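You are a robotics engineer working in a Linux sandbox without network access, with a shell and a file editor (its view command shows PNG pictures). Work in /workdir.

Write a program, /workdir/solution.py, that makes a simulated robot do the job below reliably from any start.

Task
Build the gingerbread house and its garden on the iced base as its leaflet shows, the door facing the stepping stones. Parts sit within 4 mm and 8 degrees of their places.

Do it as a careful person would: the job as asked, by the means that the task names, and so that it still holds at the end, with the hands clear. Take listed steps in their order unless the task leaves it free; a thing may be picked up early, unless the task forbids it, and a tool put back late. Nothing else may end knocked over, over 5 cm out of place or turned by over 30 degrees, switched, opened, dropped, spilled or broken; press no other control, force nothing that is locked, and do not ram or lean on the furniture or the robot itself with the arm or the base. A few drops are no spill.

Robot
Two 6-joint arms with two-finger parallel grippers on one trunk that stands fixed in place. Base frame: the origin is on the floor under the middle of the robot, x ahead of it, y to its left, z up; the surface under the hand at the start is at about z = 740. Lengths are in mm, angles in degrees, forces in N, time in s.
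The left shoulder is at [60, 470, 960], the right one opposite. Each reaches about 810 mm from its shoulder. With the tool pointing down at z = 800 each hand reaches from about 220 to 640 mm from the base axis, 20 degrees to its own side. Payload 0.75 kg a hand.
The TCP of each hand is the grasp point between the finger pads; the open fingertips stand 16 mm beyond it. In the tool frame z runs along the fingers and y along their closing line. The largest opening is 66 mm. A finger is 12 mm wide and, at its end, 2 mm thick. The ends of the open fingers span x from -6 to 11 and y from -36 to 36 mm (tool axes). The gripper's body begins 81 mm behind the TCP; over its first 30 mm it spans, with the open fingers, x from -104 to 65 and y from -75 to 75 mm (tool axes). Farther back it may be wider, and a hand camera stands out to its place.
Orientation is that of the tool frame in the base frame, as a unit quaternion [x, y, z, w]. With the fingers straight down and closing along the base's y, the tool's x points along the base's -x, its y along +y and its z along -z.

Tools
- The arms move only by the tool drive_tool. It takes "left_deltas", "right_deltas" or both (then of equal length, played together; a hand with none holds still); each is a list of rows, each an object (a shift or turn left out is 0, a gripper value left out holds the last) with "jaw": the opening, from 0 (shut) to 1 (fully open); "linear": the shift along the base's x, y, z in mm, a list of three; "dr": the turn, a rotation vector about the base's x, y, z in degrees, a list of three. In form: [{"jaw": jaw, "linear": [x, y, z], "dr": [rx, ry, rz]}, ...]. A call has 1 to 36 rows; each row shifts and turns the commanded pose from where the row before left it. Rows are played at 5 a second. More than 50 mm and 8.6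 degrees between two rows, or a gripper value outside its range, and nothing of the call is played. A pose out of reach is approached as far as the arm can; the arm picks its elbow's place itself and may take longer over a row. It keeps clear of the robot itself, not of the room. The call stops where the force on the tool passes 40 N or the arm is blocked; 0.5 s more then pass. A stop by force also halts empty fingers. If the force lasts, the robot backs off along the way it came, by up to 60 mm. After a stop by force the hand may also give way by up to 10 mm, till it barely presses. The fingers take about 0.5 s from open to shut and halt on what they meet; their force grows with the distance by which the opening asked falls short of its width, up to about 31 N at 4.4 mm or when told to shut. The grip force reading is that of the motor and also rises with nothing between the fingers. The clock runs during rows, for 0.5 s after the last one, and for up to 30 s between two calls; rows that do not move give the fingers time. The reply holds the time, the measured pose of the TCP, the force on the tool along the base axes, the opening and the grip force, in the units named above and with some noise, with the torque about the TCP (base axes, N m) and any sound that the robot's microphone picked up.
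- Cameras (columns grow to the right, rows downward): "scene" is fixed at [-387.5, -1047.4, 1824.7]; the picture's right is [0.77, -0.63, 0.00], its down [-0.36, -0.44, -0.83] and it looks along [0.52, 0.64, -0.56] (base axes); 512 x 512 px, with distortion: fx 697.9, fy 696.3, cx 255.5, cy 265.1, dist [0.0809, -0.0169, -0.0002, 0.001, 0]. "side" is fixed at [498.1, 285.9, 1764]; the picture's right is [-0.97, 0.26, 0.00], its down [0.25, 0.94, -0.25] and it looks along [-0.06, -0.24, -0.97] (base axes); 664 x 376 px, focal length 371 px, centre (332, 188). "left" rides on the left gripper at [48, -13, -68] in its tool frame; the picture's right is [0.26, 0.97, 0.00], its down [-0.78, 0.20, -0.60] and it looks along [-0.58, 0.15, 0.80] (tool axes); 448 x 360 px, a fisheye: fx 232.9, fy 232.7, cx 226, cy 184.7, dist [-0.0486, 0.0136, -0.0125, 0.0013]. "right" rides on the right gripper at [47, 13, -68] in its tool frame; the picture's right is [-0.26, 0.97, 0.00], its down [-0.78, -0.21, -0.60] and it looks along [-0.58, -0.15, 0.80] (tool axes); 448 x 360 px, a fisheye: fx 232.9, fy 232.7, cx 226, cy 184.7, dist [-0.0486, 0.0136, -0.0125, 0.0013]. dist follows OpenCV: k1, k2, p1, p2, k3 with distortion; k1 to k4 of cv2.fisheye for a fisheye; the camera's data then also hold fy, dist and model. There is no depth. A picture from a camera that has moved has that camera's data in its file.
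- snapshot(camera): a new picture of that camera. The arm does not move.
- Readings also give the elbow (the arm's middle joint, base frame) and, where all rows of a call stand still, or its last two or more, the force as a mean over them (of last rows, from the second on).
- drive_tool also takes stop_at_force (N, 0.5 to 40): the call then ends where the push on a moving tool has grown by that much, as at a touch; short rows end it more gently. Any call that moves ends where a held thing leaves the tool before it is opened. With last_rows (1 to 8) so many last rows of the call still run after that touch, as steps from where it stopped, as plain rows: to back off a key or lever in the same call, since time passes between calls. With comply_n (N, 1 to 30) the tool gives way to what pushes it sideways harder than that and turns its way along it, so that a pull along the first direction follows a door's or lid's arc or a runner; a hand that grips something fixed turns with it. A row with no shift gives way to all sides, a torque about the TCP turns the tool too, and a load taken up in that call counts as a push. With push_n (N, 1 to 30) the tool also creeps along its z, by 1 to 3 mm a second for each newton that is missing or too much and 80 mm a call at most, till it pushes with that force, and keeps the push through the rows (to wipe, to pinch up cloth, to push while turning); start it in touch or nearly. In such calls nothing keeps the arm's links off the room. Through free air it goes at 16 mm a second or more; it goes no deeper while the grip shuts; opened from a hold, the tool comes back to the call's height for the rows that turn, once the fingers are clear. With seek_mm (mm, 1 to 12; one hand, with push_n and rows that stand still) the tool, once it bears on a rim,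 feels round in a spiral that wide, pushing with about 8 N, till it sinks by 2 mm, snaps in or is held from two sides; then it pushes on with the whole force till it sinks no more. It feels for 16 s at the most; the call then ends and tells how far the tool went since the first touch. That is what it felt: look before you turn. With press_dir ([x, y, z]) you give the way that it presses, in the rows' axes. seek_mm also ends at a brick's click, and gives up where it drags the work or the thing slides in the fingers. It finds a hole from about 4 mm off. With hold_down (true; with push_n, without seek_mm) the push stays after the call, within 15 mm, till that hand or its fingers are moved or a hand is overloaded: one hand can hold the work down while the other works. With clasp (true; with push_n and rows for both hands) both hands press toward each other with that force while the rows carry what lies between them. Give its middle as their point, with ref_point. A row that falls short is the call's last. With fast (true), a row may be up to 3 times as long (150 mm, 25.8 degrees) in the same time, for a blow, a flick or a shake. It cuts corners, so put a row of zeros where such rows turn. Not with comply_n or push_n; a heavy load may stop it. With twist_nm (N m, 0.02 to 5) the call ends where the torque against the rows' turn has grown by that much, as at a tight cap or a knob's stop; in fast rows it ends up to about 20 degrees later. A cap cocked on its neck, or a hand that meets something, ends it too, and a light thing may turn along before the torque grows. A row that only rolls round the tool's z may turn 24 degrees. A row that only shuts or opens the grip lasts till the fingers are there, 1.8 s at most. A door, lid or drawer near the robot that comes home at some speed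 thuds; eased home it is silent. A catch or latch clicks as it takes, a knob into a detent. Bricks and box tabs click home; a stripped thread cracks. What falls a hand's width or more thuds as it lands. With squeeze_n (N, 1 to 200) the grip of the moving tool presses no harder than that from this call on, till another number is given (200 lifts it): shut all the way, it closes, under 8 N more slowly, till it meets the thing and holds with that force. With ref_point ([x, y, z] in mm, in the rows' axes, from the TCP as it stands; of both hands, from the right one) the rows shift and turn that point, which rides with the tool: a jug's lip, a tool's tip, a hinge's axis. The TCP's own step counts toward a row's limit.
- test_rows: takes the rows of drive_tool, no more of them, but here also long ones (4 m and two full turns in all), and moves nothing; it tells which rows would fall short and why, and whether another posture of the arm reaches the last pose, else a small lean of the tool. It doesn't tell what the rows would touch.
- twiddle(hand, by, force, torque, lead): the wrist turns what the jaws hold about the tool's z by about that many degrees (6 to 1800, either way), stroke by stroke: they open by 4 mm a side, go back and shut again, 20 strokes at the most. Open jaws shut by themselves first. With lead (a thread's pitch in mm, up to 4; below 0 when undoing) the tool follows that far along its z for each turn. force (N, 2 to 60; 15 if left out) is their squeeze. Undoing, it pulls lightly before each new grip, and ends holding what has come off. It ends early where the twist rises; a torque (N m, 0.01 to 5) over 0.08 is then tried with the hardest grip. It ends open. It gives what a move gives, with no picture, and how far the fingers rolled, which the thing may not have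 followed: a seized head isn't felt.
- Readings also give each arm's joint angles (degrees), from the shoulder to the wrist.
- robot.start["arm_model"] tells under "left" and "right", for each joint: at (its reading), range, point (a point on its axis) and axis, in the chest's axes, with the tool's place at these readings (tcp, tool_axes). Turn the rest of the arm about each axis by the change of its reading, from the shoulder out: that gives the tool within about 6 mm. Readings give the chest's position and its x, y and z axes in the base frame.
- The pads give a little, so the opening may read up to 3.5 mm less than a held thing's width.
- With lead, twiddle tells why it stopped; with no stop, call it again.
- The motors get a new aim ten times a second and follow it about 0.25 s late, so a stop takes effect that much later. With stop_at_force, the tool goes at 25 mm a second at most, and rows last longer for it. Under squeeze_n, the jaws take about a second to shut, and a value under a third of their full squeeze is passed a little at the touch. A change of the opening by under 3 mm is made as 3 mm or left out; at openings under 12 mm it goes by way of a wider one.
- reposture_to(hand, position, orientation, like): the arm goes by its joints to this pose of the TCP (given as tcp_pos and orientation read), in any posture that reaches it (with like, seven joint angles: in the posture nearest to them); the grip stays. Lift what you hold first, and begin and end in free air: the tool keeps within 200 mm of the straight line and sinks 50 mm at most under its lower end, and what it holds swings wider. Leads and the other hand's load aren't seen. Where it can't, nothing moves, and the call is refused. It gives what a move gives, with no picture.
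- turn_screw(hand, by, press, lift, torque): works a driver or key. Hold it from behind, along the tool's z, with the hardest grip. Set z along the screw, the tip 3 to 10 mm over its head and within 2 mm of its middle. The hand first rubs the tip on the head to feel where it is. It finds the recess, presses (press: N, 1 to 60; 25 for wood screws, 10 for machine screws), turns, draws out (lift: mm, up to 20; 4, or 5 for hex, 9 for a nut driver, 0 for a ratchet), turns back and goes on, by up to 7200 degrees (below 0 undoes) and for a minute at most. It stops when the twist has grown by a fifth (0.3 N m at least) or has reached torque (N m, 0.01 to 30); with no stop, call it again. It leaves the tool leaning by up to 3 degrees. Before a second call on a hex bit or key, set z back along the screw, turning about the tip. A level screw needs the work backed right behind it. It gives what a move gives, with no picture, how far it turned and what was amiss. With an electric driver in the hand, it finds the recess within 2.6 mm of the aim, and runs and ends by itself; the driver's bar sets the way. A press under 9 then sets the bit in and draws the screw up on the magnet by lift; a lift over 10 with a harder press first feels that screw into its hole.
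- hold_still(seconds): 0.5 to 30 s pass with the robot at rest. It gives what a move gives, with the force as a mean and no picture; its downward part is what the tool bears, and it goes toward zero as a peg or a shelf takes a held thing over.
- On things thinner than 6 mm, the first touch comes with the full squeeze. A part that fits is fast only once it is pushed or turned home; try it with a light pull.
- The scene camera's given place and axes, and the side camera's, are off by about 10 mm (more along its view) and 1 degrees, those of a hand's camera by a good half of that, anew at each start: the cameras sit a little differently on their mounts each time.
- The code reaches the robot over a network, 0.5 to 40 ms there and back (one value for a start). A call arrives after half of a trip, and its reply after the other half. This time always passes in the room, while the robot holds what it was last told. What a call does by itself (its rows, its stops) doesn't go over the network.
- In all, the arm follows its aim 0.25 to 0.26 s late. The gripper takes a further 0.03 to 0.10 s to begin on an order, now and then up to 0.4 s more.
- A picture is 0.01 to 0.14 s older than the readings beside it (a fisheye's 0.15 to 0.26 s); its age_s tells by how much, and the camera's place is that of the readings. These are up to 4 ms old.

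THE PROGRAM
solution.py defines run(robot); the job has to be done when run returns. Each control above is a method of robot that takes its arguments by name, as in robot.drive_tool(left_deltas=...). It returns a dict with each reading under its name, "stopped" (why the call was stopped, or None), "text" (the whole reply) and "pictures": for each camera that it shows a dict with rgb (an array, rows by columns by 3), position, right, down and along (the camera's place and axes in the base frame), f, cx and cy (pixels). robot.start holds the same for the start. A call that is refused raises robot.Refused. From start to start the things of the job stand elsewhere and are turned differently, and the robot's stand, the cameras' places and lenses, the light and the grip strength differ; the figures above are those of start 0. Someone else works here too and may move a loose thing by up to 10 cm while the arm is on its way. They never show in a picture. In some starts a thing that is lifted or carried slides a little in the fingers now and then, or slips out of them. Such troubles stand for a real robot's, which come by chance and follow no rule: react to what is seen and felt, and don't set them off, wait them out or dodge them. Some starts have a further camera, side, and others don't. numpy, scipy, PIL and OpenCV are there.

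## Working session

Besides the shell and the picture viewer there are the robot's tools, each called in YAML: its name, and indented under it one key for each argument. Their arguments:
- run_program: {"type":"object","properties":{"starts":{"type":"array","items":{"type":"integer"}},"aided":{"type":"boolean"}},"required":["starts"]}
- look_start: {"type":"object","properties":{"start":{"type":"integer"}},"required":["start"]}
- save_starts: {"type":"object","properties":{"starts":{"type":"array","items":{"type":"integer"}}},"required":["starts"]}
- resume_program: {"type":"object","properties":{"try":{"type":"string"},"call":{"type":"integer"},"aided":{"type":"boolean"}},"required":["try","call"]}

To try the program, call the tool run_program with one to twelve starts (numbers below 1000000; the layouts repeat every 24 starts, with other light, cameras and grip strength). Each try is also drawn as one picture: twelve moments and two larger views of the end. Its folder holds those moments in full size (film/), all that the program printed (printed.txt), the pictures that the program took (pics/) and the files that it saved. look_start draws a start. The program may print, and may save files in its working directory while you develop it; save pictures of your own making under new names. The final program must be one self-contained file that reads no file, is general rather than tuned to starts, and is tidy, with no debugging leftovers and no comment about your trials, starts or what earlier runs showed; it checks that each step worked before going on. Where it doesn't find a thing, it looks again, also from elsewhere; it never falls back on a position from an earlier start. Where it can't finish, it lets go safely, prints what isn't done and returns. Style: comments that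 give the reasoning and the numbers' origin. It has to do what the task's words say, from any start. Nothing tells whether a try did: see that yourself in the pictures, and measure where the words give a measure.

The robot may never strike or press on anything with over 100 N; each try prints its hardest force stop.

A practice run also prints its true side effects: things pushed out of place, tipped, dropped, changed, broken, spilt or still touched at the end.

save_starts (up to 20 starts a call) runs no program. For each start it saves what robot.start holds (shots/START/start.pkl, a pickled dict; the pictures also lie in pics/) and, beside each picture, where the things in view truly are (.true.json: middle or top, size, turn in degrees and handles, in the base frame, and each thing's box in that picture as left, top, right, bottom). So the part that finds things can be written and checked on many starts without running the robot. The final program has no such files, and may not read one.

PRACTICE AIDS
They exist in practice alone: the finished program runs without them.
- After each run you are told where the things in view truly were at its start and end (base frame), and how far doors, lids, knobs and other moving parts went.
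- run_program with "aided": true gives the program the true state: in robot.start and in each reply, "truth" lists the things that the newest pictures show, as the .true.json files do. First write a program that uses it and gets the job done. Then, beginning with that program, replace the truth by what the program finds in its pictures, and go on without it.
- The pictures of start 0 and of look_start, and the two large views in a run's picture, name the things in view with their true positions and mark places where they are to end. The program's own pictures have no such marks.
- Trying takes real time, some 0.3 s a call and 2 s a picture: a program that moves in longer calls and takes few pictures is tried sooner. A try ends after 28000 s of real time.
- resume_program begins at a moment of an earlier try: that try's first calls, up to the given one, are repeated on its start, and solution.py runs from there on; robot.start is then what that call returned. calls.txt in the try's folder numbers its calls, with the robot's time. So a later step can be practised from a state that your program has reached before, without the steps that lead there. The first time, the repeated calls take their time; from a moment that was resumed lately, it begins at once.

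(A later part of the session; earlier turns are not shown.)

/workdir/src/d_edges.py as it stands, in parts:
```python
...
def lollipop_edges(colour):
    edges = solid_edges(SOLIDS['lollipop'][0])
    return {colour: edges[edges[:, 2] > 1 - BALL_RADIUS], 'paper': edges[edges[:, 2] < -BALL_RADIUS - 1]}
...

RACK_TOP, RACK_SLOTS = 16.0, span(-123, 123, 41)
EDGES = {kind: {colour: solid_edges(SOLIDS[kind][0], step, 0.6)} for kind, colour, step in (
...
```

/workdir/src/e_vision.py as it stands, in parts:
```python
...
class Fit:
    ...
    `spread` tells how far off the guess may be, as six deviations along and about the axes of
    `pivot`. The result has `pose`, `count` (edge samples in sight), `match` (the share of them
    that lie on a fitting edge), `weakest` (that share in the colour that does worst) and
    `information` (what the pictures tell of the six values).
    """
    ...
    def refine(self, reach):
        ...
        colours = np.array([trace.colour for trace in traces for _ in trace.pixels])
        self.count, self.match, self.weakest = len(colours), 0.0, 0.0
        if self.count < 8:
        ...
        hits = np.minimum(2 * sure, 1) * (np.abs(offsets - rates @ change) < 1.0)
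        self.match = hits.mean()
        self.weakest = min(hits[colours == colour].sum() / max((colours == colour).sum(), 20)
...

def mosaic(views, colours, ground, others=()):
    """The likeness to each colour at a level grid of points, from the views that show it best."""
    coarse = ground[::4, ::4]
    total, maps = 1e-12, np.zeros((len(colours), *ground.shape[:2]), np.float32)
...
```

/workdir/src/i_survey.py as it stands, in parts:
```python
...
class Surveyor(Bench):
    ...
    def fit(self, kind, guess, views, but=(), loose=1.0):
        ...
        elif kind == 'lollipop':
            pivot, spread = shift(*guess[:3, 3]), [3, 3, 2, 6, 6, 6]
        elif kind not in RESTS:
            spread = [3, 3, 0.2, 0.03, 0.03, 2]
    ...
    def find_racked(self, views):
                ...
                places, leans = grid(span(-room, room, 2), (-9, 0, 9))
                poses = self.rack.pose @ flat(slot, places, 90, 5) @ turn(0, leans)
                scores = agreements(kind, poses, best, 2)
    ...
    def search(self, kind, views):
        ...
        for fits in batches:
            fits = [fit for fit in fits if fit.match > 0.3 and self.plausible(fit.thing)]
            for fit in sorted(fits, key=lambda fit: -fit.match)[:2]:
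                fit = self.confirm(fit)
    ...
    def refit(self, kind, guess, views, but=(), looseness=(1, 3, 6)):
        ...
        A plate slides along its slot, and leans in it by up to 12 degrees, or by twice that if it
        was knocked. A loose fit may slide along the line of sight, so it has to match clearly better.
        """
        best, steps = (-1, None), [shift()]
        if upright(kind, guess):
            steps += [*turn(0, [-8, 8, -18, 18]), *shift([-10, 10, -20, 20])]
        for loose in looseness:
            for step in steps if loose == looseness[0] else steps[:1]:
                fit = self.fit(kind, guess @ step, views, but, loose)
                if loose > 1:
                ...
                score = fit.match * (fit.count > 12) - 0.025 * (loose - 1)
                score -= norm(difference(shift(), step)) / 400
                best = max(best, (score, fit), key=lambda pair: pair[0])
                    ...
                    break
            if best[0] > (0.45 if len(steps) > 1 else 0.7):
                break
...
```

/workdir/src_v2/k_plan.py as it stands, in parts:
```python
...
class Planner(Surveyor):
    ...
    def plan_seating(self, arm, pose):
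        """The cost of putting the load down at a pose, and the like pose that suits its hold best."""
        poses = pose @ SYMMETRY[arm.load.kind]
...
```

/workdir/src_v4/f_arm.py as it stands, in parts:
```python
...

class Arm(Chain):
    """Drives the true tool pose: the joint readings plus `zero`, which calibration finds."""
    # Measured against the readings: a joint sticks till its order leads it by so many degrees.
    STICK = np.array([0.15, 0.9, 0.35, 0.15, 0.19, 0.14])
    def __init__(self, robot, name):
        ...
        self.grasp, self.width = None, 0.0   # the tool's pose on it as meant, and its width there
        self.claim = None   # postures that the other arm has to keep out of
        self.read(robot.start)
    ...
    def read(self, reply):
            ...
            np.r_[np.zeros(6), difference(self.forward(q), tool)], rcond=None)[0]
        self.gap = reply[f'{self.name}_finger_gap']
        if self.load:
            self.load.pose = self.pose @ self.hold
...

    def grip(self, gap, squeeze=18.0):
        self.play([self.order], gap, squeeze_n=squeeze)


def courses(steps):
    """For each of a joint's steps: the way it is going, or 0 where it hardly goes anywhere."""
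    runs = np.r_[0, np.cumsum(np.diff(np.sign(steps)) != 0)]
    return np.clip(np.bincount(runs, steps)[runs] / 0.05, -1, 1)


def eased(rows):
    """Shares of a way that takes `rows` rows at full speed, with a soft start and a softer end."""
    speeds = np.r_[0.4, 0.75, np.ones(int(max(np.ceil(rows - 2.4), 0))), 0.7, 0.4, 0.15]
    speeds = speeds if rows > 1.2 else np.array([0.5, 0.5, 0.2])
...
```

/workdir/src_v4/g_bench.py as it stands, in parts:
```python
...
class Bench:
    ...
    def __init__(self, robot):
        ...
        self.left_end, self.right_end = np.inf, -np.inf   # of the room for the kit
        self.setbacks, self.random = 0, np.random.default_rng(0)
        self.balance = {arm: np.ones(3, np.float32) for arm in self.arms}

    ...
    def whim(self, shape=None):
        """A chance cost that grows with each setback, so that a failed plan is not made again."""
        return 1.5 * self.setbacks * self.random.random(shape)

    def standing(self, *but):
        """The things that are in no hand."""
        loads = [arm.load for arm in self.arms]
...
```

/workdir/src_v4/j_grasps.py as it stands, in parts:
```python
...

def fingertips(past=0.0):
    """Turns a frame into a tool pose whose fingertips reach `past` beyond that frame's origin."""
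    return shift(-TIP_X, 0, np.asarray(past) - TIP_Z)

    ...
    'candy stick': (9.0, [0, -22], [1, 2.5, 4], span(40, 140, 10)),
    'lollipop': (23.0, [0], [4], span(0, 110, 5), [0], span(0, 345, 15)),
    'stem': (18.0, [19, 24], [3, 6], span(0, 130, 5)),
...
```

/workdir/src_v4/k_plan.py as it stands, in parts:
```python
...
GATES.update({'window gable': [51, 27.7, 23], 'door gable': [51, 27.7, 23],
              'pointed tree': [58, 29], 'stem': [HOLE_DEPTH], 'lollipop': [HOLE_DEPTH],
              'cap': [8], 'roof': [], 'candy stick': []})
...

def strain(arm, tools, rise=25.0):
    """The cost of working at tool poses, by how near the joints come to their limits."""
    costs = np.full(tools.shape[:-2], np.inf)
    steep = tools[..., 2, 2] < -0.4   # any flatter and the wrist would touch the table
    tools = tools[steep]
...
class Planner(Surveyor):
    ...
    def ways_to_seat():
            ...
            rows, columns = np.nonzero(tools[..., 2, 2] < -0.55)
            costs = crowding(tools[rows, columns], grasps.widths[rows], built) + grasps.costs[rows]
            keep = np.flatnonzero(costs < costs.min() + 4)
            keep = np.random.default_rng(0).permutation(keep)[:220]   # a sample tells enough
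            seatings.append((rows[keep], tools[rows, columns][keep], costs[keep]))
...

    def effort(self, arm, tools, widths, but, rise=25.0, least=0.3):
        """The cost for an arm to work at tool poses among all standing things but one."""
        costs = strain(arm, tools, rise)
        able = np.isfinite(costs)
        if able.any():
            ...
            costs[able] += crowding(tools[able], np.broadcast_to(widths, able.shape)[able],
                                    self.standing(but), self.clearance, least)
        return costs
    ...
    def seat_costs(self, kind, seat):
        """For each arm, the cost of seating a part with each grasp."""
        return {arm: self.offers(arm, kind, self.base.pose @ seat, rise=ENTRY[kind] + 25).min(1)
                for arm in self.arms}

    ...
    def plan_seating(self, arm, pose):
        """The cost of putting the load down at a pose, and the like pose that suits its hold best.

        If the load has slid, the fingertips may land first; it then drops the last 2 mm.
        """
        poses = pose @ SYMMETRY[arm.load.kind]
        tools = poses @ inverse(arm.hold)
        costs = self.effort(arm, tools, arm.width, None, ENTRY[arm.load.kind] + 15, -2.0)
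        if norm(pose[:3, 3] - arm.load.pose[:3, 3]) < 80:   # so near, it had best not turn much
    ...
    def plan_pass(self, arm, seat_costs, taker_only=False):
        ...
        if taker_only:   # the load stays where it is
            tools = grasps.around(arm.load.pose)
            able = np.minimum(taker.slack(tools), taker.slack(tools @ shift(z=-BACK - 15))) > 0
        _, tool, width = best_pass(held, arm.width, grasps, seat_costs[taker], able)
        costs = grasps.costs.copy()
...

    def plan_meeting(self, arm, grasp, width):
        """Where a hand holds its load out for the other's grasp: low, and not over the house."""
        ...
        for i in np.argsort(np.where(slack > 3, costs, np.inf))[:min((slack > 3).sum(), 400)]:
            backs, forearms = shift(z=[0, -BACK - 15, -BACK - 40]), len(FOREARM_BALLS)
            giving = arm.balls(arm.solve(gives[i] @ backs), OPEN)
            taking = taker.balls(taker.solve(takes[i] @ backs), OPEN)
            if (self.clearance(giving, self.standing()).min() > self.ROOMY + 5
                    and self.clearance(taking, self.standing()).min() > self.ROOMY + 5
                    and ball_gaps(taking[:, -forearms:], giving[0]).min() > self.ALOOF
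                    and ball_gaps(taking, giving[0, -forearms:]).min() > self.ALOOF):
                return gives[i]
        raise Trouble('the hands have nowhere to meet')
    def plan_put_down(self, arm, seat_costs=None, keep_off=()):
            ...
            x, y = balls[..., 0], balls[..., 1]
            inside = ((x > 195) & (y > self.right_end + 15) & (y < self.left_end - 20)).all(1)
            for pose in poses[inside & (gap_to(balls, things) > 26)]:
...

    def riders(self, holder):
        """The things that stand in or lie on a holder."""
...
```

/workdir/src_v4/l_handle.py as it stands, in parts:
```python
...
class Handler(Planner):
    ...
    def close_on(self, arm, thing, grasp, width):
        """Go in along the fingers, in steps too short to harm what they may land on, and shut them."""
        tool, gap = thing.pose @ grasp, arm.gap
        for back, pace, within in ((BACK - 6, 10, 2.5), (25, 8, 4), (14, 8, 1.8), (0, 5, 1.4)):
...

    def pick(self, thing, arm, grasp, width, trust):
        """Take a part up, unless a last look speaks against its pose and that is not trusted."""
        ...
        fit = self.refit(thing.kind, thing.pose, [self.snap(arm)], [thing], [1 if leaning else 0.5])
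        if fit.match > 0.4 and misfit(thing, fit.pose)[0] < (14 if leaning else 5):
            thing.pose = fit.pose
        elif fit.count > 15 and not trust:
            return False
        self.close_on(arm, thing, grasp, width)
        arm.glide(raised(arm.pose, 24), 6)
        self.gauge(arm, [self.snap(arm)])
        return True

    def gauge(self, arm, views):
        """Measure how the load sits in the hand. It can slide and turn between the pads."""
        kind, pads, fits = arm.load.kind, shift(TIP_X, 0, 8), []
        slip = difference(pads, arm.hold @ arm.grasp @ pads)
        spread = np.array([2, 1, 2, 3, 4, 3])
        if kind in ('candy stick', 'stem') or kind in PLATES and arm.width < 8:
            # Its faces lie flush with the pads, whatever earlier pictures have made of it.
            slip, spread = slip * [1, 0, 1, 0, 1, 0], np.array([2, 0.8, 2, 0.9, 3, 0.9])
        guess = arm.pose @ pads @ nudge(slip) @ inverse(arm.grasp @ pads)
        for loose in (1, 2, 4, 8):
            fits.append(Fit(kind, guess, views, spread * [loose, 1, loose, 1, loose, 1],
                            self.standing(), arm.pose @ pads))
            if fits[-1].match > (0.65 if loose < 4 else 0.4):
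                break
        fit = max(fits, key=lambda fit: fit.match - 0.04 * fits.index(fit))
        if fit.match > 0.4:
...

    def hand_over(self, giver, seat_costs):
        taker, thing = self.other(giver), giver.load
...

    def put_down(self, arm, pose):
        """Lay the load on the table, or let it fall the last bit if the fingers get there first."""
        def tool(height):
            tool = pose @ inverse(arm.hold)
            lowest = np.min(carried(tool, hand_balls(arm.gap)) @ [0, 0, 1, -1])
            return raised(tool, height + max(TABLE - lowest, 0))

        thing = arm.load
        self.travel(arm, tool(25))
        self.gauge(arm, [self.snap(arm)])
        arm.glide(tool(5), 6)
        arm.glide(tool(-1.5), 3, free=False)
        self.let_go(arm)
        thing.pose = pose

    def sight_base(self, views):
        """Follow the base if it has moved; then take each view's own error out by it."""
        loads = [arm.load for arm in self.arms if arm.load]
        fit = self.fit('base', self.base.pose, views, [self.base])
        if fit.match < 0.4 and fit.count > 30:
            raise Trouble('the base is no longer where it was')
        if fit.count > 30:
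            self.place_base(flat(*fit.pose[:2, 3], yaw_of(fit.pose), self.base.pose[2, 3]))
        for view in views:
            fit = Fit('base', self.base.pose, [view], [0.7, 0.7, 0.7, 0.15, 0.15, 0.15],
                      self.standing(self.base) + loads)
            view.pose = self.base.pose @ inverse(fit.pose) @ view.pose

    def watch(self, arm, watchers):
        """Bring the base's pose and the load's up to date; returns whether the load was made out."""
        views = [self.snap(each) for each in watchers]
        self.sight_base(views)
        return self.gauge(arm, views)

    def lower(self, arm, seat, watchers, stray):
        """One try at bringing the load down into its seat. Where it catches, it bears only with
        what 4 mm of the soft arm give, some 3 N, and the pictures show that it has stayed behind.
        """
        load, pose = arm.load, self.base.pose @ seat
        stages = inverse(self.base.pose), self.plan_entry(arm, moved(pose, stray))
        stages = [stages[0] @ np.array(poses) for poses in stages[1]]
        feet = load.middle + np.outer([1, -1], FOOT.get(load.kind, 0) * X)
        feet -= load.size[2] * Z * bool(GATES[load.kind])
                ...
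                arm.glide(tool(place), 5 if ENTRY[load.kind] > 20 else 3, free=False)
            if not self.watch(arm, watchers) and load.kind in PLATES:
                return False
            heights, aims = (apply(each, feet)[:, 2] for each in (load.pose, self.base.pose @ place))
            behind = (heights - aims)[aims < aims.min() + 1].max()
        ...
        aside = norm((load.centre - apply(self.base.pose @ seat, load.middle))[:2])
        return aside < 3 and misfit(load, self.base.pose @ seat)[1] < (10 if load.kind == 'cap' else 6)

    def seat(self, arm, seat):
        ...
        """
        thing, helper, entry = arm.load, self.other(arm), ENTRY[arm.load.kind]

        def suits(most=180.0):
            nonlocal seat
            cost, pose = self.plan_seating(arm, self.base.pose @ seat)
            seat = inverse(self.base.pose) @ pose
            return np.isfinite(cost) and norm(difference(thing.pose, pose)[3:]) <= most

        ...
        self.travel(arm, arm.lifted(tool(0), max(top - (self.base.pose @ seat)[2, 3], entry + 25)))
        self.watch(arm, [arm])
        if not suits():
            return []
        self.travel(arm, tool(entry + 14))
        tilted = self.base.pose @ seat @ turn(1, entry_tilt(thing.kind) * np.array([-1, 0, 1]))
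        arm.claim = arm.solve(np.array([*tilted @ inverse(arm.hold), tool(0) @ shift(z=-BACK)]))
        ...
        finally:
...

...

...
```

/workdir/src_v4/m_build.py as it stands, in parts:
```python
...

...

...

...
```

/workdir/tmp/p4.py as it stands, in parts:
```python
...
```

View /workdir/tmp/a.png

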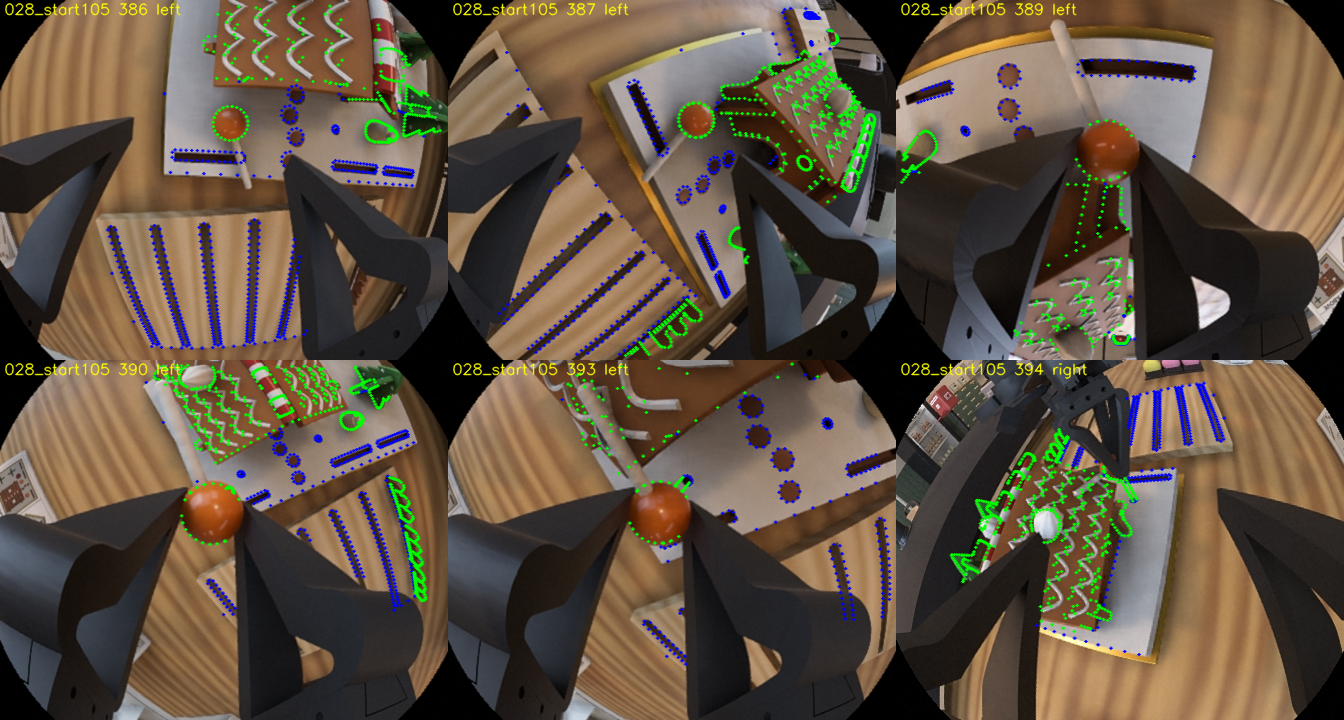

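```bash
cd /workdir; cp -r src src_v5; cd tmp; cat > p1.py <<'EOF'
from ed import *
# --- lollipop edges, match
sub('d_edges.py',"edges = solid_edges(SOLIDS['lollipop'][0])","edges = solid_edges(SOLIDS['lollipop'][0], 2.0)")
sub('e_vision.py',"""`count` (edge samples in sight), `match` (the share of them
    that lie on a fitting edge), `weakest` (that share in the colour that does worst) and
    `information` (what the pictures tell of the six values).""","""`count` (edge samples in sight), `share` (of them that lie
    on a fitting edge), `match` (how well that bears the pose out) and `information` (what the
    pictures tell of the six values).""")
sub('e_vision.py',"self.count, self.match, self.weakest = len(colours), 0.0, 0.0","self.count, self.share, self.match = len(colours), 0.0, 0.0")
between('e_vision.py',"        self.match = hits.mean()","\n\ndef mosaic","""        self.match = self.share = hits.mean()
        if self.thing.kind == 'lollipop':   # its ball fits any pose: the stick has to show as well
            self.match = min(hits[colours == colour].sum() / max((colours == colour).sum(), 20)
                             for colour in self.edges)
""")
sub('i_survey.py',"""            pivot, spread = shift(*guess[:3, 3]), [3, 3, 2, 6, 6, 6]
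""","""            down = TABLE + BALL_RADIUS - guess[2, 3]   # a ball that is so low lies on the table
            guess = raised(guess, down * (down > -5))
            pivot, spread = shift(*guess[:3, 3]), [3, 3, 0.2 if down > -5 else 2, 6, 6, 6]
""")
sub('i_survey.py',"""            fits = [fit for fit in fits if fit.match > 0.3 and self.plausible(fit.thing)]
            for fit in sorted(fits, key=lambda fit: -fit.match)[:2]:""","""            fits = [fit for fit in fits if fit.share > 0.3 and self.plausible(fit.thing)]
            for fit in sorted(fits, key=lambda fit: -fit.share)[:2]:""")
sub('i_survey.py',"""        was knocked. A loose fit may slide along the line of sight, so it has to match clearly better.
""","""        was knocked; a lollipop rolls. A loose fit may slide along the line of sight, so it has to
        match clearly better.
""")
sub('i_survey.py',"""            steps += [*turn(0, [-8, 8, -18, 18]), *shift([-10, 10, -20, 20])]
""","""            steps += [*turn(0, [-8, 8, -18, 18]), *shift([-10, 10, -20, 20])]
        elif kind == 'lollipop' and len(looseness) > 1:
            steps += [*inverse(guess) @ shift(*guess[:3, 3]) @ turn(2, span(0, 340, 20)) @ turn(0, 80)]
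""")
sub('i_survey.py',"score -= norm(difference(shift(), step)) / 400","score -= min(norm(difference(shift(), step)) / 400, 0.06)")
sub('i_survey.py',"if best[0] > (0.45 if len(steps) > 1 else 0.7):","if best[0] > (0.45 if upright(kind, guess) else 0.7):")
# --- grasps
sub('j_grasps.py',"'lollipop': (23.0, [0], [4], span(0, 110, 5), [0], span(0, 345, 15)),","'lollipop': (23.0, [0], [2, 4], [*span(0, 60, 5), *span(70, 150, 10)], [0], span(0, 345, 15)),")
sub('j_grasps.py',"""

def fingertips(""","""

def unseen(kind, holds, margin=0.0):
    \"\"\"An endless cost where a hold turns a lollipop's stick away from the hand's camera.\"\"\"
    return np.where((kind == 'lollipop') & (holds[..., 0, 2] > 0.1 - margin), np.inf, 0)


def fingertips(""")
# --- planning
sub('k_plan.py',"'lollipop': [HOLE_DEPTH],","'lollipop': [HOLE_DEPTH, 10],")
sub('k_plan.py',"""def strain(arm, tools, rise=25.0):""","""def strain(arm, tools, rise=25.0, flattest=65.0):""")
sub('k_plan.py',"    steep = tools[..., 2, 2] < -0.4   # any flatter and the wrist would touch the table","    steep = angle_between(tools[..., :3, 2], -Z) < flattest   # or the wrist would touch the table")
sub('k_plan.py',"""            costs = crowding(tools[rows, columns], grasps.widths[rows], built) + grasps.costs[rows]
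""","""            costs = crowding(tools[rows, columns], grasps.widths[rows], built) + grasps.costs[rows]
            costs += unseen(kind, inverse(grasps.tools[rows]), 0.25)
""")
between('k_plan.py',"    def effort(","        able = np.isfinite(costs)",'''    def effort(self, arm, tools, widths, but, rise=25.0, held=False):
        """The cost for an arm to work at tool poses among all standing things but one.

        A part that is held already may have slid, and is allowed more than a plan is: if the
        fingertips land first, it drops the last 2 mm.
        """
        costs = strain(arm, tools, rise, 73.0 if held else 64.0)
''')
sub('k_plan.py',"self.standing(but), self.clearance, least)","self.standing(but), self.clearance, -2.0 if held else 0.3)")
sub('k_plan.py',"""        return {arm: self.offers(arm, kind, self.base.pose @ seat, rise=ENTRY[kind] + 25).min(1)
                for arm in self.arms}""","""        extra = unseen(kind, inverse(GRASPS[kind].tools), 0.25)
        return {arm: self.offers(arm, kind, self.base.pose @ seat, None, ENTRY[kind] + 25, extra).min(1)
                for arm in self.arms}""")
sub('k_plan.py','''and the like pose that suits its hold best.

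        If the load has slid, the fingertips may land first; it then drops the last 2 mm.
        """''','''and the like pose that suits its hold best."""''')
sub('k_plan.py',"ENTRY[arm.load.kind] + 15, -2.0)","ENTRY[arm.load.kind] + 15, True)")
sub('k_plan.py',"""            tools = grasps.around(arm.load.pose)
            able = np.minimum(taker.slack(tools), taker.slack(tools @ shift(z=-BACK - 15))) > 0
""","""            tools = grasps.around(arm.load.pose) @ shift(z=[0, -BACK - 15])[:, None, None]
            able = (taker.slack(tools) > 0).all(0)
            able[able] = (self.room_to_meet(arm.balls(), taker.balls(taker.solve(tools[:, able]), 22))
                          > -10).all(0)
""")
sub('k_plan.py',"""            backs, forearms = shift(z=[0, -BACK - 15, -BACK - 40]), len(FOREARM_BALLS)
""","""            backs = shift(z=[0, -BACK - 15, -BACK - 40])
""")
between('k_plan.py',"                    and self.clearance(taking","                return gives[i]","""                    and self.room_to_meet(giving[0], taking).min() > 0):
""")
sub('k_plan.py',"""    def plan_meeting(""",'''    def room_to_meet(self, giving, taking):
        """What a taker's balls have to spare from the room, and either forearm from the other arm."""
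        forearm = slice(-len(FOREARM_BALLS), None)
        return np.min([self.clearance(taking, self.standing()) - self.ROOMY - 5,
                       ball_gaps(taking[..., forearm, :], giving) - self.ALOOF,
                       ball_gaps(taking, giving[forearm]) - self.ALOOF], axis=0)

    def plan_meeting(''')
sub('k_plan.py',"inside = ((x > 195) & (y > self.right_end + 15)","inside = ((x > 205) & (y > self.right_end + 30)")
sub('k_plan.py',"""    def riders(self, holder):""",'''    def rack_places(self, kind):
        """Poses in the rack's slots that are free for a plate."""
        room = 90 - SOLIDS[kind][0].size[0]
        poses = self.rack.pose @ flat(*grid(RACK_SLOTS, np.linspace(-room, room, 3)), 90, RACK_FLOOR)
        return poses[gap_to(carried(poses, PART_BALLS[kind]), self.riders(self.rack)) > 5]

    def riders(self, holder):''')
sub('d_edges.py',"RACK_TOP, RACK_SLOTS = 16.0, span(-123, 123, 41)","RACK_FLOOR, RACK_TOP, RACK_SLOTS = 5.0, 16.0, span(-123, 123, 41)")
sub('i_survey.py',"flat(slot, places, 90, 5)","flat(slot, places, 90, RACK_FLOOR)")
# --- arm
sub('f_arm.py',"""

class Arm(Chain):""","""# The squeezes of two hands add up, and from about 55 N they crush a plate. A first touch may come
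# with the full squeeze whatever limit is set, so a taker only shuts to this opening: 6 to 15 N.
LIGHT = 3.6


class Arm(Chain):""")
sub('f_arm.py',"""        self.claim = None   #""","""        self.faults = 0   # how often the load has failed to go in with this hold
        self.claim = None   #""")
sub('f_arm.py',"""        self.gap = reply[f'{self.name}_finger_gap']
""","""        self.gap, self.force = reply[f'{self.name}_finger_gap'], reply[f'{self.name}_grip_force']
""")
sub('f_arm.py',"""    def grip(self, gap, squeeze=18.0):
        self.play([self.order], gap, squeeze_n=squeeze)
""","""    def grip(self, gap, squeeze=18.0):
        self.play([self.order], gap, squeeze_n=squeeze)

    def shut_on(self, kind, width, shared):
        \"\"\"Returns whether the fingers have met the part, which the other hand may hold as well.\"\"\"
        if shared and kind in PLATES and width < 8:
            self.grip(LIGHT, 200)
            self.play([self.order] * 2)
            return self.force > 2.5 and self.holds(width)
        gap = self.gap
        self.grip(0, min(SQUEEZE[kind], 10) if shared else SQUEEZE[kind])
        return self.gap < gap - 2 and self.holds(width)
""")
sub('g_bench.py',"        self.setbacks, self.random = 0, np.random.default_rng(0)\n","""        self.idle = self.setbacks = 0   # the steps, and the mishaps, since a part last went in
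        self.random = np.random.default_rng(0)
""")
between('g_bench.py','        """A chance cost that grows',"\n    def standing",'''        """A chance cost that grows while nothing gets done, so that no plan fails over and over."""
        return (1.5 * self.setbacks + 0.5 * max(self.idle - 5, 0)) * self.random.random(shape)
''')
# --- handling
between('l_handle.py',"        tool, gap = thing.pose @ grasp, arm.gap","    def pick(",'''        tool, gap, shared = thing.pose @ grasp, arm.gap, self.other(arm).load is thing
        for back, pace, within in ((BACK - 6, 10, 2.5), (25, 8, 4), (14, 8, 1.8), (0, 5, 1.4)):
            goal = tool @ shift(z=-back)
            arm.glide(goal, pace)
            arm.settle(goal, within)
            blocked = (inverse(goal) @ arm.pose)[2, 3] < -4.5
            if blocked:
                break
        if blocked or not arm.shut_on(thing.kind, width, shared):
            arm.grip(gap)
            arm.glide(tool @ shift(z=-BACK))
            thing.lost = not shared
            raise Trouble(f'the {thing.kind} was missed')
        arm.load, arm.hold, arm.grasp, arm.width = thing, inverse(grasp), grasp, width
        thing.seat, arm.faults = None, 0

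    def let_go(self, arm, gap=None):
        """Take the tension out of the arm, open, and back off along the fingers."""
        gap, other = gap or self.opening(arm.pose, arm.width, self.standing()), self.other(arm)
        arm.follow(arm.q[None], free=False)
        thing, arm.load = arm.load, None
        arm.grip(gap)
        if other.load is thing and thing.kind in PLATES:
            other.grip(0, 200)
        arm.glide(arm.pose @ shift(z=-BACK - 8), 7)

    def lift(self, arm):
        """Raise a load by 24 mm: straight up, unless a slant keeps it better off what is built."""
        ways = 24 * np.vstack([Z, Z + 0.6 * turn(2, span(0, 330, 30))[:, :3, 0]])
        balls = arm.balls()[:-len(FOREARM_BALLS)] + np.multiply.outer([0.4, 1], ways @ np.eye(3, 4))[
            :, :, None]
        room = np.minimum(gap_to(balls, self.built()).min(0), 10)
        best = 0 if upright(arm.load.kind, arm.load.pose) else np.argmax(room > room.max() - 1.5)
        arm.glide(moved(arm.pose, ways[best]), 6)

''')
sub('l_handle.py',"        if fit.match > 0.4 and misfit(thing, fit.pose)[0] <","        if fit.share > 0.4 and misfit(thing, fit.pose)[0] <")
sub('l_handle.py',"        arm.glide(raised(arm.pose, 24), 6)\n","        self.lift(arm)\n")
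between('l_handle.py',"    def gauge(","        kind, pads, fits =",'''    def gauge(self, arm, views):
        """Measure how the load sits in the hand; returns whether it was made out."""
        if arm.load.kind == 'lollipop':
            fit = self.fit_held_lollipop(arm, views[0])
        else:
            fit = self.fit_held(arm, views)
        if fit.match > 0.4:
            arm.hold, arm.load.pose = inverse(arm.pose) @ fit.pose, fit.pose
        return fit.match > 0.4

    def fit_held(self, arm, views):
        """A load can slide and turn between the pads."""
''')
between('l_handle.py',"        fit = max(fits, key=lambda fit: fit.match - 0.04","    def hand_over",'''        return max(fits, key=lambda fit: fit.match - 0.04 * fits.index(fit))

    def fit_held_lollipop(self, arm, view):
        """Its ball rolls any way between the pads. It takes the hand's own camera: from farther
        off, the stick's end is not told from the hole under it.
        """
        def fit(pose, swing):
            return Fit('lollipop', pose, [view], [1.5, 1, 1.5, swing, swing, swing], self.standing(),
                       moved(arm.pose, (pose - arm.pose)[:3, 3]), HELD_LOLLIPOP)

        pose = arm.load.pose
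        best, tries = fit(pose, 3), [(pose, 8, 0.05), (pose, 18, 0.1)]
        if best.match < 0.4 and not unseen('lollipop', arm.hold):
            bearing, tilt = grid(span(-120, 120, 30), span(70, 160, 30))
            ways = arm.pose @ shift(*arm.hold[:3, 3]) @ turn(2, bearing) @ turn(1, tilt - 180)
            tries += [(way @ turn(1, 0), 12, 0.2) for way in ways]
        score = best.match
        for guess, swing, handicap in tries:
            if score < 0.65 - 2 * max(handicap - 0.1, 0):
                other = fit(fit(guess, swing).pose, 3)
                if other.match - handicap > score:
                    best, score = other, other.match - handicap
        return best

''')
between('l_handle.py',"    def put_down(","    def sight_base",'''    def put_down(self, arm, pose):
        """Set the load down on the table or in the rack. If the fingers get there first, it falls
        the last bit.
        """
        def tool(height):
            tool = pose @ inverse(arm.hold)
            lowest = np.min(carried(tool, hand_balls(arm.gap)) @ [0, 0, 1, -1])
            return raised(tool, height + max(TABLE - lowest, 0))

        thing = arm.load
        self.travel(arm, tool(25))
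        views = [self.snap(arm)]
        self.gauge(arm, views)
        if upright(thing.kind, pose):   # feel for the slot, farther to its sides each time
            rack = self.fit('rack', self.rack.pose, views, [self.rack], 0.5).pose
            for pose in rack @ inverse(self.rack.pose) @ pose @ shift(y=[0, 1, -1, 2, -2, 3, -3]):
                arm.glide(tool(15), 4)
                arm.settle(tool(15), 1.2)
                arm.glide(tool(6), 3, free=False)
                if (arm.pose - tool(6))[2, 3] < 2.6:
                    break
            else:
                raise Trouble(f'the {thing.kind} does not go into the rack')
        arm.glide(tool(5), 6)
        arm.glide(tool(-1.5), 3, free=False)
        self.let_go(arm)
        thing.pose = pose

    def put_away(self, arm):
        """A step toward a free hand. A plate held by its faces cannot be laid flat: it is racked."""
        kind = arm.load.kind
        if kind not in PLATES or arm.width > 8:
            return self.put_down(arm, self.plan_put_down(arm))
        places = self.rack_places(kind)
        cost, pose = min((self.plan_seating(arm, place) for place in places),
                         key=lambda offer: offer[0] + self.whim())
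        if np.isfinite(cost):
            return self.put_down(arm, pose)
        return self.hand_over(arm, {each: np.min([self.offers(each, kind, place).min(1)
                                                  for place in places], axis=0) for each in self.arms})

''')
sub('l_handle.py',"        if fit.match < 0.4 and fit.count > 30:","        if fit.match < 0.4 and fit.count > 30 + 40 * self.setbacks:   # a glimpse may mislead")
sub('l_handle.py',"        if fit.count > 30:\n            self.place_base","        if fit.match > 0.4 and fit.count > 30:\n            self.place_base")
between('l_handle.py',"    def watch(","        \"\"\"One try at",'''    def watch(self, arm, watchers, seat=None):
        """Bring the base's pose and the load's up to date; returns whether the load was made out.

        After a catch at a seat, also see that what the load is to rest on still stands.
        """
        views = [self.snap(each) for each in watchers]
        self.sight_base(views)
        for thing in self.bearers(arm.load.kind, seat) if seat is not None else ():
            fit = self.refit(thing.kind, thing.pose, views, [thing], [1])
            if fit.count > 25 and (fit.match < 0.3 or misfit(thing, fit.pose)[1] > 9):
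                raise Trouble(f'the {thing.kind} has been knocked')
        return self.gauge(arm, views)

    def lower(self, arm, seat, watchers, catches):
''')
sub('l_handle.py',"""        load, pose = arm.load, self.base.pose @ seat
        stages = inverse(self.base.pose), self.plan_entry(arm, moved(pose, stray))
        stages = [stages[0] @ np.array(poses) for poses in stages[1]]
""","""        # The pictures may mislead by some tenths of a millimetre: the aim spirals outward.
        load, stray = arm.load, 0.35 * np.sqrt(catches) * turn(2, 137.5 * catches)[:3, 0]
        stages = [inverse(self.base.pose) @ np.array(poses)
                  for poses in self.plan_entry(arm, moved(self.base.pose @ seat, stray))]
""")
sub('l_handle.py',"""            if not self.watch(arm, watchers) and load.kind in PLATES:
                return False
""","""            vital = load.kind in PLATES or load.kind == 'lollipop' and places is stages[0]
            if not self.watch(arm, watchers) and vital:
                return False
""")
sub('l_handle.py',"""        return aside < 3 and misfit(load, self.base.pose @ seat)[1] < (10 if load.kind == 'cap' else 6)
""","""        return (aside < (min(1.6 + 0.4 * catches, 3) if load.kind == 'roof' else 3)   # it has no guide
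                and misfit(load, self.base.pose @ seat)[1] < (6 if load.kind in (*PLATES, 'roof') else 9))
""")
sub('l_handle.py',"""        thing, helper, entry = arm.load, self.other(arm), ENTRY[arm.load.kind]
""","""        thing, helper, entry = arm.load, self.other(arm), ENTRY[arm.load.kind]
        hover = entry + (26 if thing.kind == 'lollipop' else 13)   # its end shows apart from the hole
        arm.faults += 1
""")
sub('l_handle.py',"""        self.watch(arm, [arm])
        if not suits():
            return []
        self.travel(arm, tool(entry + 14))
""","""        seen = self.watch(arm, [arm])
        if not suits() or thing.kind == 'lollipop' and not seen:
            return []
        self.travel(arm, tool(hover))
""")
between('l_handle.py',"            self.watch(arm, watchers)\n            for catches","                    self.let_go(arm)\n                    thing.seat",'''            for catches in range(12):
                seen = self.watch(arm, watchers, seat if catches else None)
                if not suits(25) or thing.kind == 'lollipop' and not seen:
                    return []
                if self.lower(arm, seat, watchers, catches):
''')
sub('l_handle.py',"""                arm.glide(raised(arm.pose, entry + 12 - (arm.pose - tool(0))[2, 3]), 5, free=False)
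                arm.anchor()
                self.check_bearers(thing.kind, seat, watchers)
""","""                arm.glide(raised(arm.pose, hover - (arm.pose - tool(0))[2, 3]), 5, free=False)
                arm.anchor()
            arm.faults += 1
""")
sub('l_handle.py',"            return np.isfinite(cost) and norm(difference(thing.pose, pose)[3:]) <= most","            return (np.isfinite(cost + unseen(thing.kind, arm.hold))\n                    and norm(difference(thing.pose, pose)[3:]) <= most)")
between('l_handle.py',"    def check_bearers","    def drag(","")
sub('l_handle.py',"""        if start[2, 3] < tool[2, 3] - 1:
            for share in [*np.linspace(0, 1, int(norm(step) / 20) + 2)[1:], 1, 1]:
                goal = moved(tool, share * step)
                arm.play([arm.order_for(arm.solve(raised(moved(goal, lead), -12)))], lag=90)
                # The soft arm trails by some 25 mm; the order leads it by as much.
                lead = np.clip(lead + 0.5 * (goal - arm.pose)[:3, 3] * [1, 1, 0], -40, 40)
""","""        shares = [*np.linspace(0, 1, int(norm(step) / 20) + 2)[1:], 1, 1]
        try:
            for share in shares if start[2, 3] < tool[2, 3] - 1 else ():
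                goal = moved(tool, share * step)
                arm.play([arm.order_for(arm.solve(raised(moved(goal, lead), -12)))], lag=90)
                # The soft arm trails by some 25 mm; the order leads it by as much.
                lead = np.clip(lead + 0.5 * (goal - arm.pose)[:3, 3] * [1, 1, 0], -40, 40)
        except Trouble:   # it has jammed; the rest of the way is planned anew
            self.idle += 3
""")
# --- the job
between('m_build.py',"def sits(","\n\nclass Builder",'''def sits(thing, seat, within=3.2):
    """Whether a part is as near its place as the task asks, 4 mm and 8 degrees.

    What is to take another part must stand more upright than that. A lollipop leans as far as its
    hole lets it, so it is its height that tells.
    """
    pose = at_rest(thing.kind, seat)
    off = (thing.centre - apply(pose, thing.middle)) * ([0.5, 0.5, 1] if thing.kind == 'lollipop' else 1)
    return norm(off) < within and misfit(thing, pose)[1] < (4 if thing.kind in ('wall', 'footed tree') else 8)
''')
sub('m_build.py',"""        spots, fits = apply(pose, PART_BALLS[thing.kind][:, :3]), []
""","""        spots, fits = apply(pose, PART_BALLS[thing.kind][:, :3]), []
        borne = [other for other in self.built() if thing in self.bearers(other.kind, other.seat)]
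        # Some room is left for the pictures' error, as long as the part is easily taken out again.
        within = 4.2 if borne or thing.kind in FALL else 3.2
""")
sub('m_build.py',"and sits(fits[-1].thing, pose):","and sits(fits[-1].thing, pose, within):")
sub('m_build.py',"""        borne = [other for other in self.built() if thing in self.bearers(other.kind, other.seat)]
        if fit.count""","""        if fit.count""")
sub('m_build.py',"""            self.put_down(arm, self.plan_put_down(arm))
            return
        seat_costs = self.seat_costs(kind, seat)
        if arm and np.isfinite(self.plan_seating(arm, self.base.pose @ seat)[0]):""","""            self.put_away(arm)
            return
        seat_costs = self.seat_costs(kind, seat)
        if arm and arm.faults < 2 and np.isfinite(self.plan_seating(arm, self.base.pose @ seat)[0]
                                                  + unseen(kind, arm.hold)):""")
sub('m_build.py',"""        idle, least = 0, len(PARTS)
        while idle < 30:""","""        least = len(PARTS)
        while self.idle < 40:""")
sub('m_build.py',"""            idle += 1
            if len(self.todo()) < least:
                idle, least, self.setbacks = 0, len(self.todo()), 0""","""            self.idle += 1
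            if len(self.todo()) < least:
                least, self.idle, self.setbacks = len(self.todo()), 0, 0""")
between('m_build.py',"        for arm, _ in itertools.product(self.arms, range(3)):","        with contextlib.suppress(*self.mishaps):\n            if self.rack_place:",'''        self.idle = self.setbacks = 0
        for _, arm in itertools.product(range(4), self.arms):
            with contextlib.suppress(*self.mishaps):
                if arm.load:
                    self.setbacks += 1
                    self.put_away(arm)
''')
EOF
python3 p1.py && cd .. && python3 build.py && python3 -c "
import sys; sys.path.insert(0,'tmp'); import lib,time
print({k:len(g.tools) for k,g in lib.GRASPS.items()})
import inspect; print(inspect.getsource(lib.aim),inspect.getsource(lib.moved))"
```

```text
{'wall': 762, 'window gable': 372, 'door gable': 504, 'footed tree': 726, 'pointed tree': 592, 'fence': 890, 'roof': 960, 'candy stick': 132, 'lollipop': 890, 'stem': 216, 'cap': 102}
def aim(bearing, tilt=0.0, roll=0.0):
    """Tool orientation: fingers `tilt` off straight down, pointing out along `bearing`."""
    return turn(2, bearing) @ turn(1, 180.0 - np.asarray(tilt)) @ turn(2, roll)
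 def moved(pose, step):
    """The pose shifted by step[:3] and turned about its own origin by step[3:] (outer axes)."""
    out = np.array(pose)
    out[..., :3, 3] += step[:3]
    if len(step) > 3:
        out[..., :3, :3] = nudge(step)[:3, :3] @ pose[..., :3, :3]
    return out
```

```bash
cd /workdir/tmp; cat > p2.py <<'EOF'
from ed import *
between('l_handle.py',"        pose = arm.load.pose\n        best, tries","    def hand_over",'''        pose = arm.load.pose
        best, tries = fit(pose, 3), [(pose, 8, 0.05), (pose, 18, 0.1)]
        score = best.match
        if score < 0.4 and not unseen('lollipop', arm.hold):   # its stick is not where it should be
            bearing, tilt = grid(span(-120, 120, 30), span(20, 110, 30))
            ways = arm.pose @ shift(*arm.hold[:3, 3]) @ turn(2, bearing) @ turn(1, tilt - 180)
            tries += [(way, 12, 0.2) for way in ways]
        for guess, swing, handicap in tries:   # the looser a fit, the better it has to match
            if score + handicap < 0.7:
                other = fit(fit(guess, swing).pose, 3)
                if other.match - handicap > score:
                    best, score = other, other.match - handicap
        return best

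''')
sub('l_handle.py',"best = 0 if upright(arm.load.kind, arm.load.pose) else np.argmax(room > room.max() - 1.5)","best = 0 if arm.load.pose[2, 2] > 0.7 else np.argmax(room > room.max() - 1.5)")
sub('l_handle.py',"""        balls = arm.balls()[:-len(FOREARM_BALLS)] + np.multiply.outer([0.4, 1], ways @ np.eye(3, 4))[
            :, :, None]
""","""        steps = np.multiply.outer([0.4, 1], np.c_[ways, np.zeros(len(ways))])
        balls = arm.balls()[:-len(FOREARM_BALLS)] + steps[:, :, None]
""")
sub('l_handle.py','"""Raise a load by 24 mm: straight up, unless a slant keeps it better off what is built."""','"""Raise a load by 24 mm: straight up, or if it lay, on a slant that shuns what is built."""')
sub('l_handle.py',"(6 if load.kind in (*PLATES, 'roof') else 9))","(10 if load.kind in ('cap', 'lollipop') else 6))")
EOF
python3 p2.py; cd ..; python3 build.py; cd tmp; cat fake2.py; cat rk.py; W=150 ./nt.sh 028_start110 46 200 | grep -v "gauge\|sight_b\|closed\|pregr\|follow" | head -30
```

```text
# kinematic stand-in with perfect perception: checks that planning and paths work
import pickle,sys,numpy as np,os,time,traceback
from world import *
import lib as S
class R:
    class Refused(Exception): pass
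    def __init__(s,k):
        s.start=pickle.load(open(f'/workdir/shots/{k}/start.pkl','rb')); s.r=dict(s.start); s.T={n:S.Arm(s,n).pose for n in('left','right')}; s.rows=0
    def out(s,n):
        T=s.T[n]; s.r.update({n+'_tcp_pos':T[:3,3],n+'_orientation':S.Rotation.from_matrix(T[:3,:3]).as_quat(),n+'_joint angles':np.insert(S.Chain(n).solve(T),2,0),'stopped':None}); return dict(s.r)
    def reposture_to(s,hand,**k): return s.out(hand)
    def drive_tool(s,**k):
        for n in s.T:
            if n+'_deltas' in k:
                for row in k[n+'_deltas']:
                    s.T[n]=S.moved(s.T[n],np.r_[row['linear'],row['dr']]); s.rows+=1
                    if 'jaw' in row: s.r[n+'_finger_gap']=row['jaw']*66 or s.width
                s.rows+=2.5
                return s.out(n)
    def snapshot(s,camera): return {'pictures':s.start['pictures']}
class F:
    def __init__(s,kind,guess,views,*a,**k): s.pose=guess; s.match=1; s.count=100; s.thing=Thing(kind,guess); s.views=views; s.step=np.zeros(6)
S.Fit=F; S.Arm.order_for=lambda s,q,lead=0: s.forward(q); S.Builder.calibrate=lambda s,n:None; S.Builder.lower=lambda s,arm,seat,*a:(arm.glide(s.base.pose@seat@inverse(arm.hold)),True)[1]
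import world as W; W.R0=R
def wrapm(name,g):
    f=getattr(S.Builder,name); setattr(S.Builder,name,lambda s,*a,**k:(g(s,*a),f(s,*a,**k))[1])
wrapm('close_on',lambda s,arm,t,g,w:setattr(s.robot,'width',w-1))
wrapm('pick',lambda s,t,arm,*a:print(t.kind[:4]+':'+arm.name[0].upper(),end='',flush=True))
wrapm('hand_over',lambda s,*a:print('~',end='')); wrapm('put_down',lambda s,*a:print('_',end=' ')); wrapm('drag',lambda s,h,st:(setattr(s.robot,'width',0),print(h.kind,st[:2],end=' ')))
wrapm('seat',lambda s,arm,seat:print('>%s%.0f'%(arm.name[0].upper(),s.plan_seating(arm,s.base.pose@seat)[0]),end=' '))
if __name__=='__main__':
  for k in map(int,sys.argv[1:]):
    t0=time.time(); b=world(k,S.Builder); b.rack_place=Thing('rack',b.rack.pose); print(k,end=' ')
    try:
        for arm in sorted(b.arms,key=lambda a:-abs(a.pose[1,3])): b.travel(arm,arm.home,shoo=False)
        b.arrange()
        for n in range(70):
            if b.step(): break
        else: print('ENDLESS',b.todo()[0][0])
    except Trouble as e: print('TROUBLE',e,[(f.name,f.lineno) for f in traceback.extract_tb(e.__traceback__)][1:],end=' ')
    print('| %.0f s sim, %.0f cpu'%(b.robot.rows*.2,time.time()-t0))
"offline: rack and racked plates on recorded survey views"
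from data import *
import sys,time
def setup(run):
    V,L=load(run); n=[len(v.d['things']) for v in V]; i=n.index(2); R=V[i:i+4]; O=V[i-10:i]
    k=int(run.split('start')[1]); b=Surveyor.__new__(Surveyor); b.things=[Thing(a,p) for a,p,_,h in R[0].d['things']]; b.base=b.things[0]; b.arms=[]
    b.missing=[kind for kind,_ in PARTS]; it=iter(R); b.look=lambda *a,**k:next(it)
    tr=start_truth(k); G=b.base.pose@inverse(true_things(tr)[0].pose)
    if norm(G[:3,3])>25: G=np.eye(4)
    return b,O,true_things(tr,G),V
def report(b,T):
    out=''
    for t in T:
        if t.kind in PLATES:
            d=min([norm(x.centre-t.centre) for x in b.things if x.kind==t.kind] or [999]); out+=' %s%s'%(t.kind[:2],'%.0f'%d if d<999 else '--')
    w=sorted([t for t in T if t.kind=='wall'],key=lambda t:t.pose[0,3])[0]
    return 'rack off %3.0f |'%norm((b.rack.centre-w.centre)[:2])+out
if __name__=='__main__':
  for run in sys.argv[1:]:
    b,O,T,V=setup(run); t0=time.time(); b.find_rack(O); print(run[2:],report(b,T),'%.0fs'%(time.time()-t0),flush=True)
302 v49 take_stock missing ['door gable']
319 v50 inspect roof [256 -93 757]m0.96 n231 [-1.4 -2.4 -0.1 0.2 -0.5 0.1]
342 v52 pick True roof [254 -93 775] right tilt 1 gap 17.8 slack 39
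358 v53 put_down [285 -190 740]
363 v54 inspect stem [395 -84 762]m0.80 n75 [0.7 -1.1 0.2 -0.5 0.6 -0.8]
384 v56 pick True stem [392 -86 784] right tilt 50 gap 17.6 slack 28
401 v57 put_down [560 -268 752]
431 v58 drag base [316 15 749] [-220 -20 -0]
479 v64 find_holder base [321 11 749] -101
483 v65 inspect wall [497 328 775]m0.74 n124 [0.1 0 0.3 -0.1 0.4 -0.1]
502 v67 pick True wall [496 329 797] left tilt 1 gap 5.0 slack 39
525 v70 lower wall left tilt 1 slack 33
551 v78 verify SEATED wall [362 82 779]m0.71 n187 [-0.1 1.4 -0.4 1 0.1 -0.2]
555 v79 inspect wall [536 338 775]m0.81 n124 [0.7 -0.2 -0.2 0.4 -0.1 0.2]
575 v81 pick True wall [534 338 798] left tilt 21 gap 5.2 slack 37
601 v84 lower wall left tilt 20 slack 29
625 v92 verify SEATED wall [347 -1 779]m0.86 n191 [-0.4 0.5 -0.6 0.5 0.2 0.1]
630 v93 inspect window gable [576 348 791]m0.86 n164 [0.4 -0.5 0.6 -0.8 -0.3 0.1]
653 v95 pick True window gable [574 352 807] left tilt 9 gap 3.9 slack 30
670 v98 lower window gable left tilt 11 slack 32
691 v106 lower window gable left tilt 9 slack 31
718 v116 verify SEATED window gable [394 34 803]m0.64 n262 [0 0.7 -0 1.1 -0.2 0.7]
718 v116 step TROUBLE no door gable can be found [('step', 2519), ('build_in', 2497)]
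791 v130 verify SEATED window gable [394 33 803]m0.48 n467 [-0.1 -0.5 0.2 0.5 -0.1 0.6]
791 v130 verify SEATED wall [362 82 779]m0.62 n317 [0.4 0.1 -0.5 -0.5 -0 -0.8]
791 v130 verify SEATED wall [347 -1 779]m0.62 n429 [-0.9 0.3 -0.4 -0.1 0 -0.3]
791 v130 review done
813 v134 take_stock missing ['door gable']
813 v134 step TROUBLE no door gable can be found [('step', 2519), ('build_in', 2497)]
895 v147 verify SEATED window gable [394 33 803]m0.50 n539 [-0.2 -0 0.7 0.2 -0.1 0]
```

```bash
cd /workdir/tmp; sed -i 's/s.match=1; s.count=100/s.match=s.share=1; s.count=100/; s/s.r\[n+._finger_gap.\]=row\[.jaw.\]\*66 or s.width/s.r[n+"_finger_gap"]=row["jaw"]*66 if row["jaw"]*66>4 else s.width; s.r[n+"_grip_force"]=10/' fake2.py; sed -i 's/            if b.step(): break/            b.idle+=1; m=len(b.todo())\n            if b.step(): break\n            if len(b.todo())<m: b.idle=0/' fake2.py; (./all.sh &) ; python3 ov.py 028_start110:18,19,20,21,130,131
```

```text
(no output)
```

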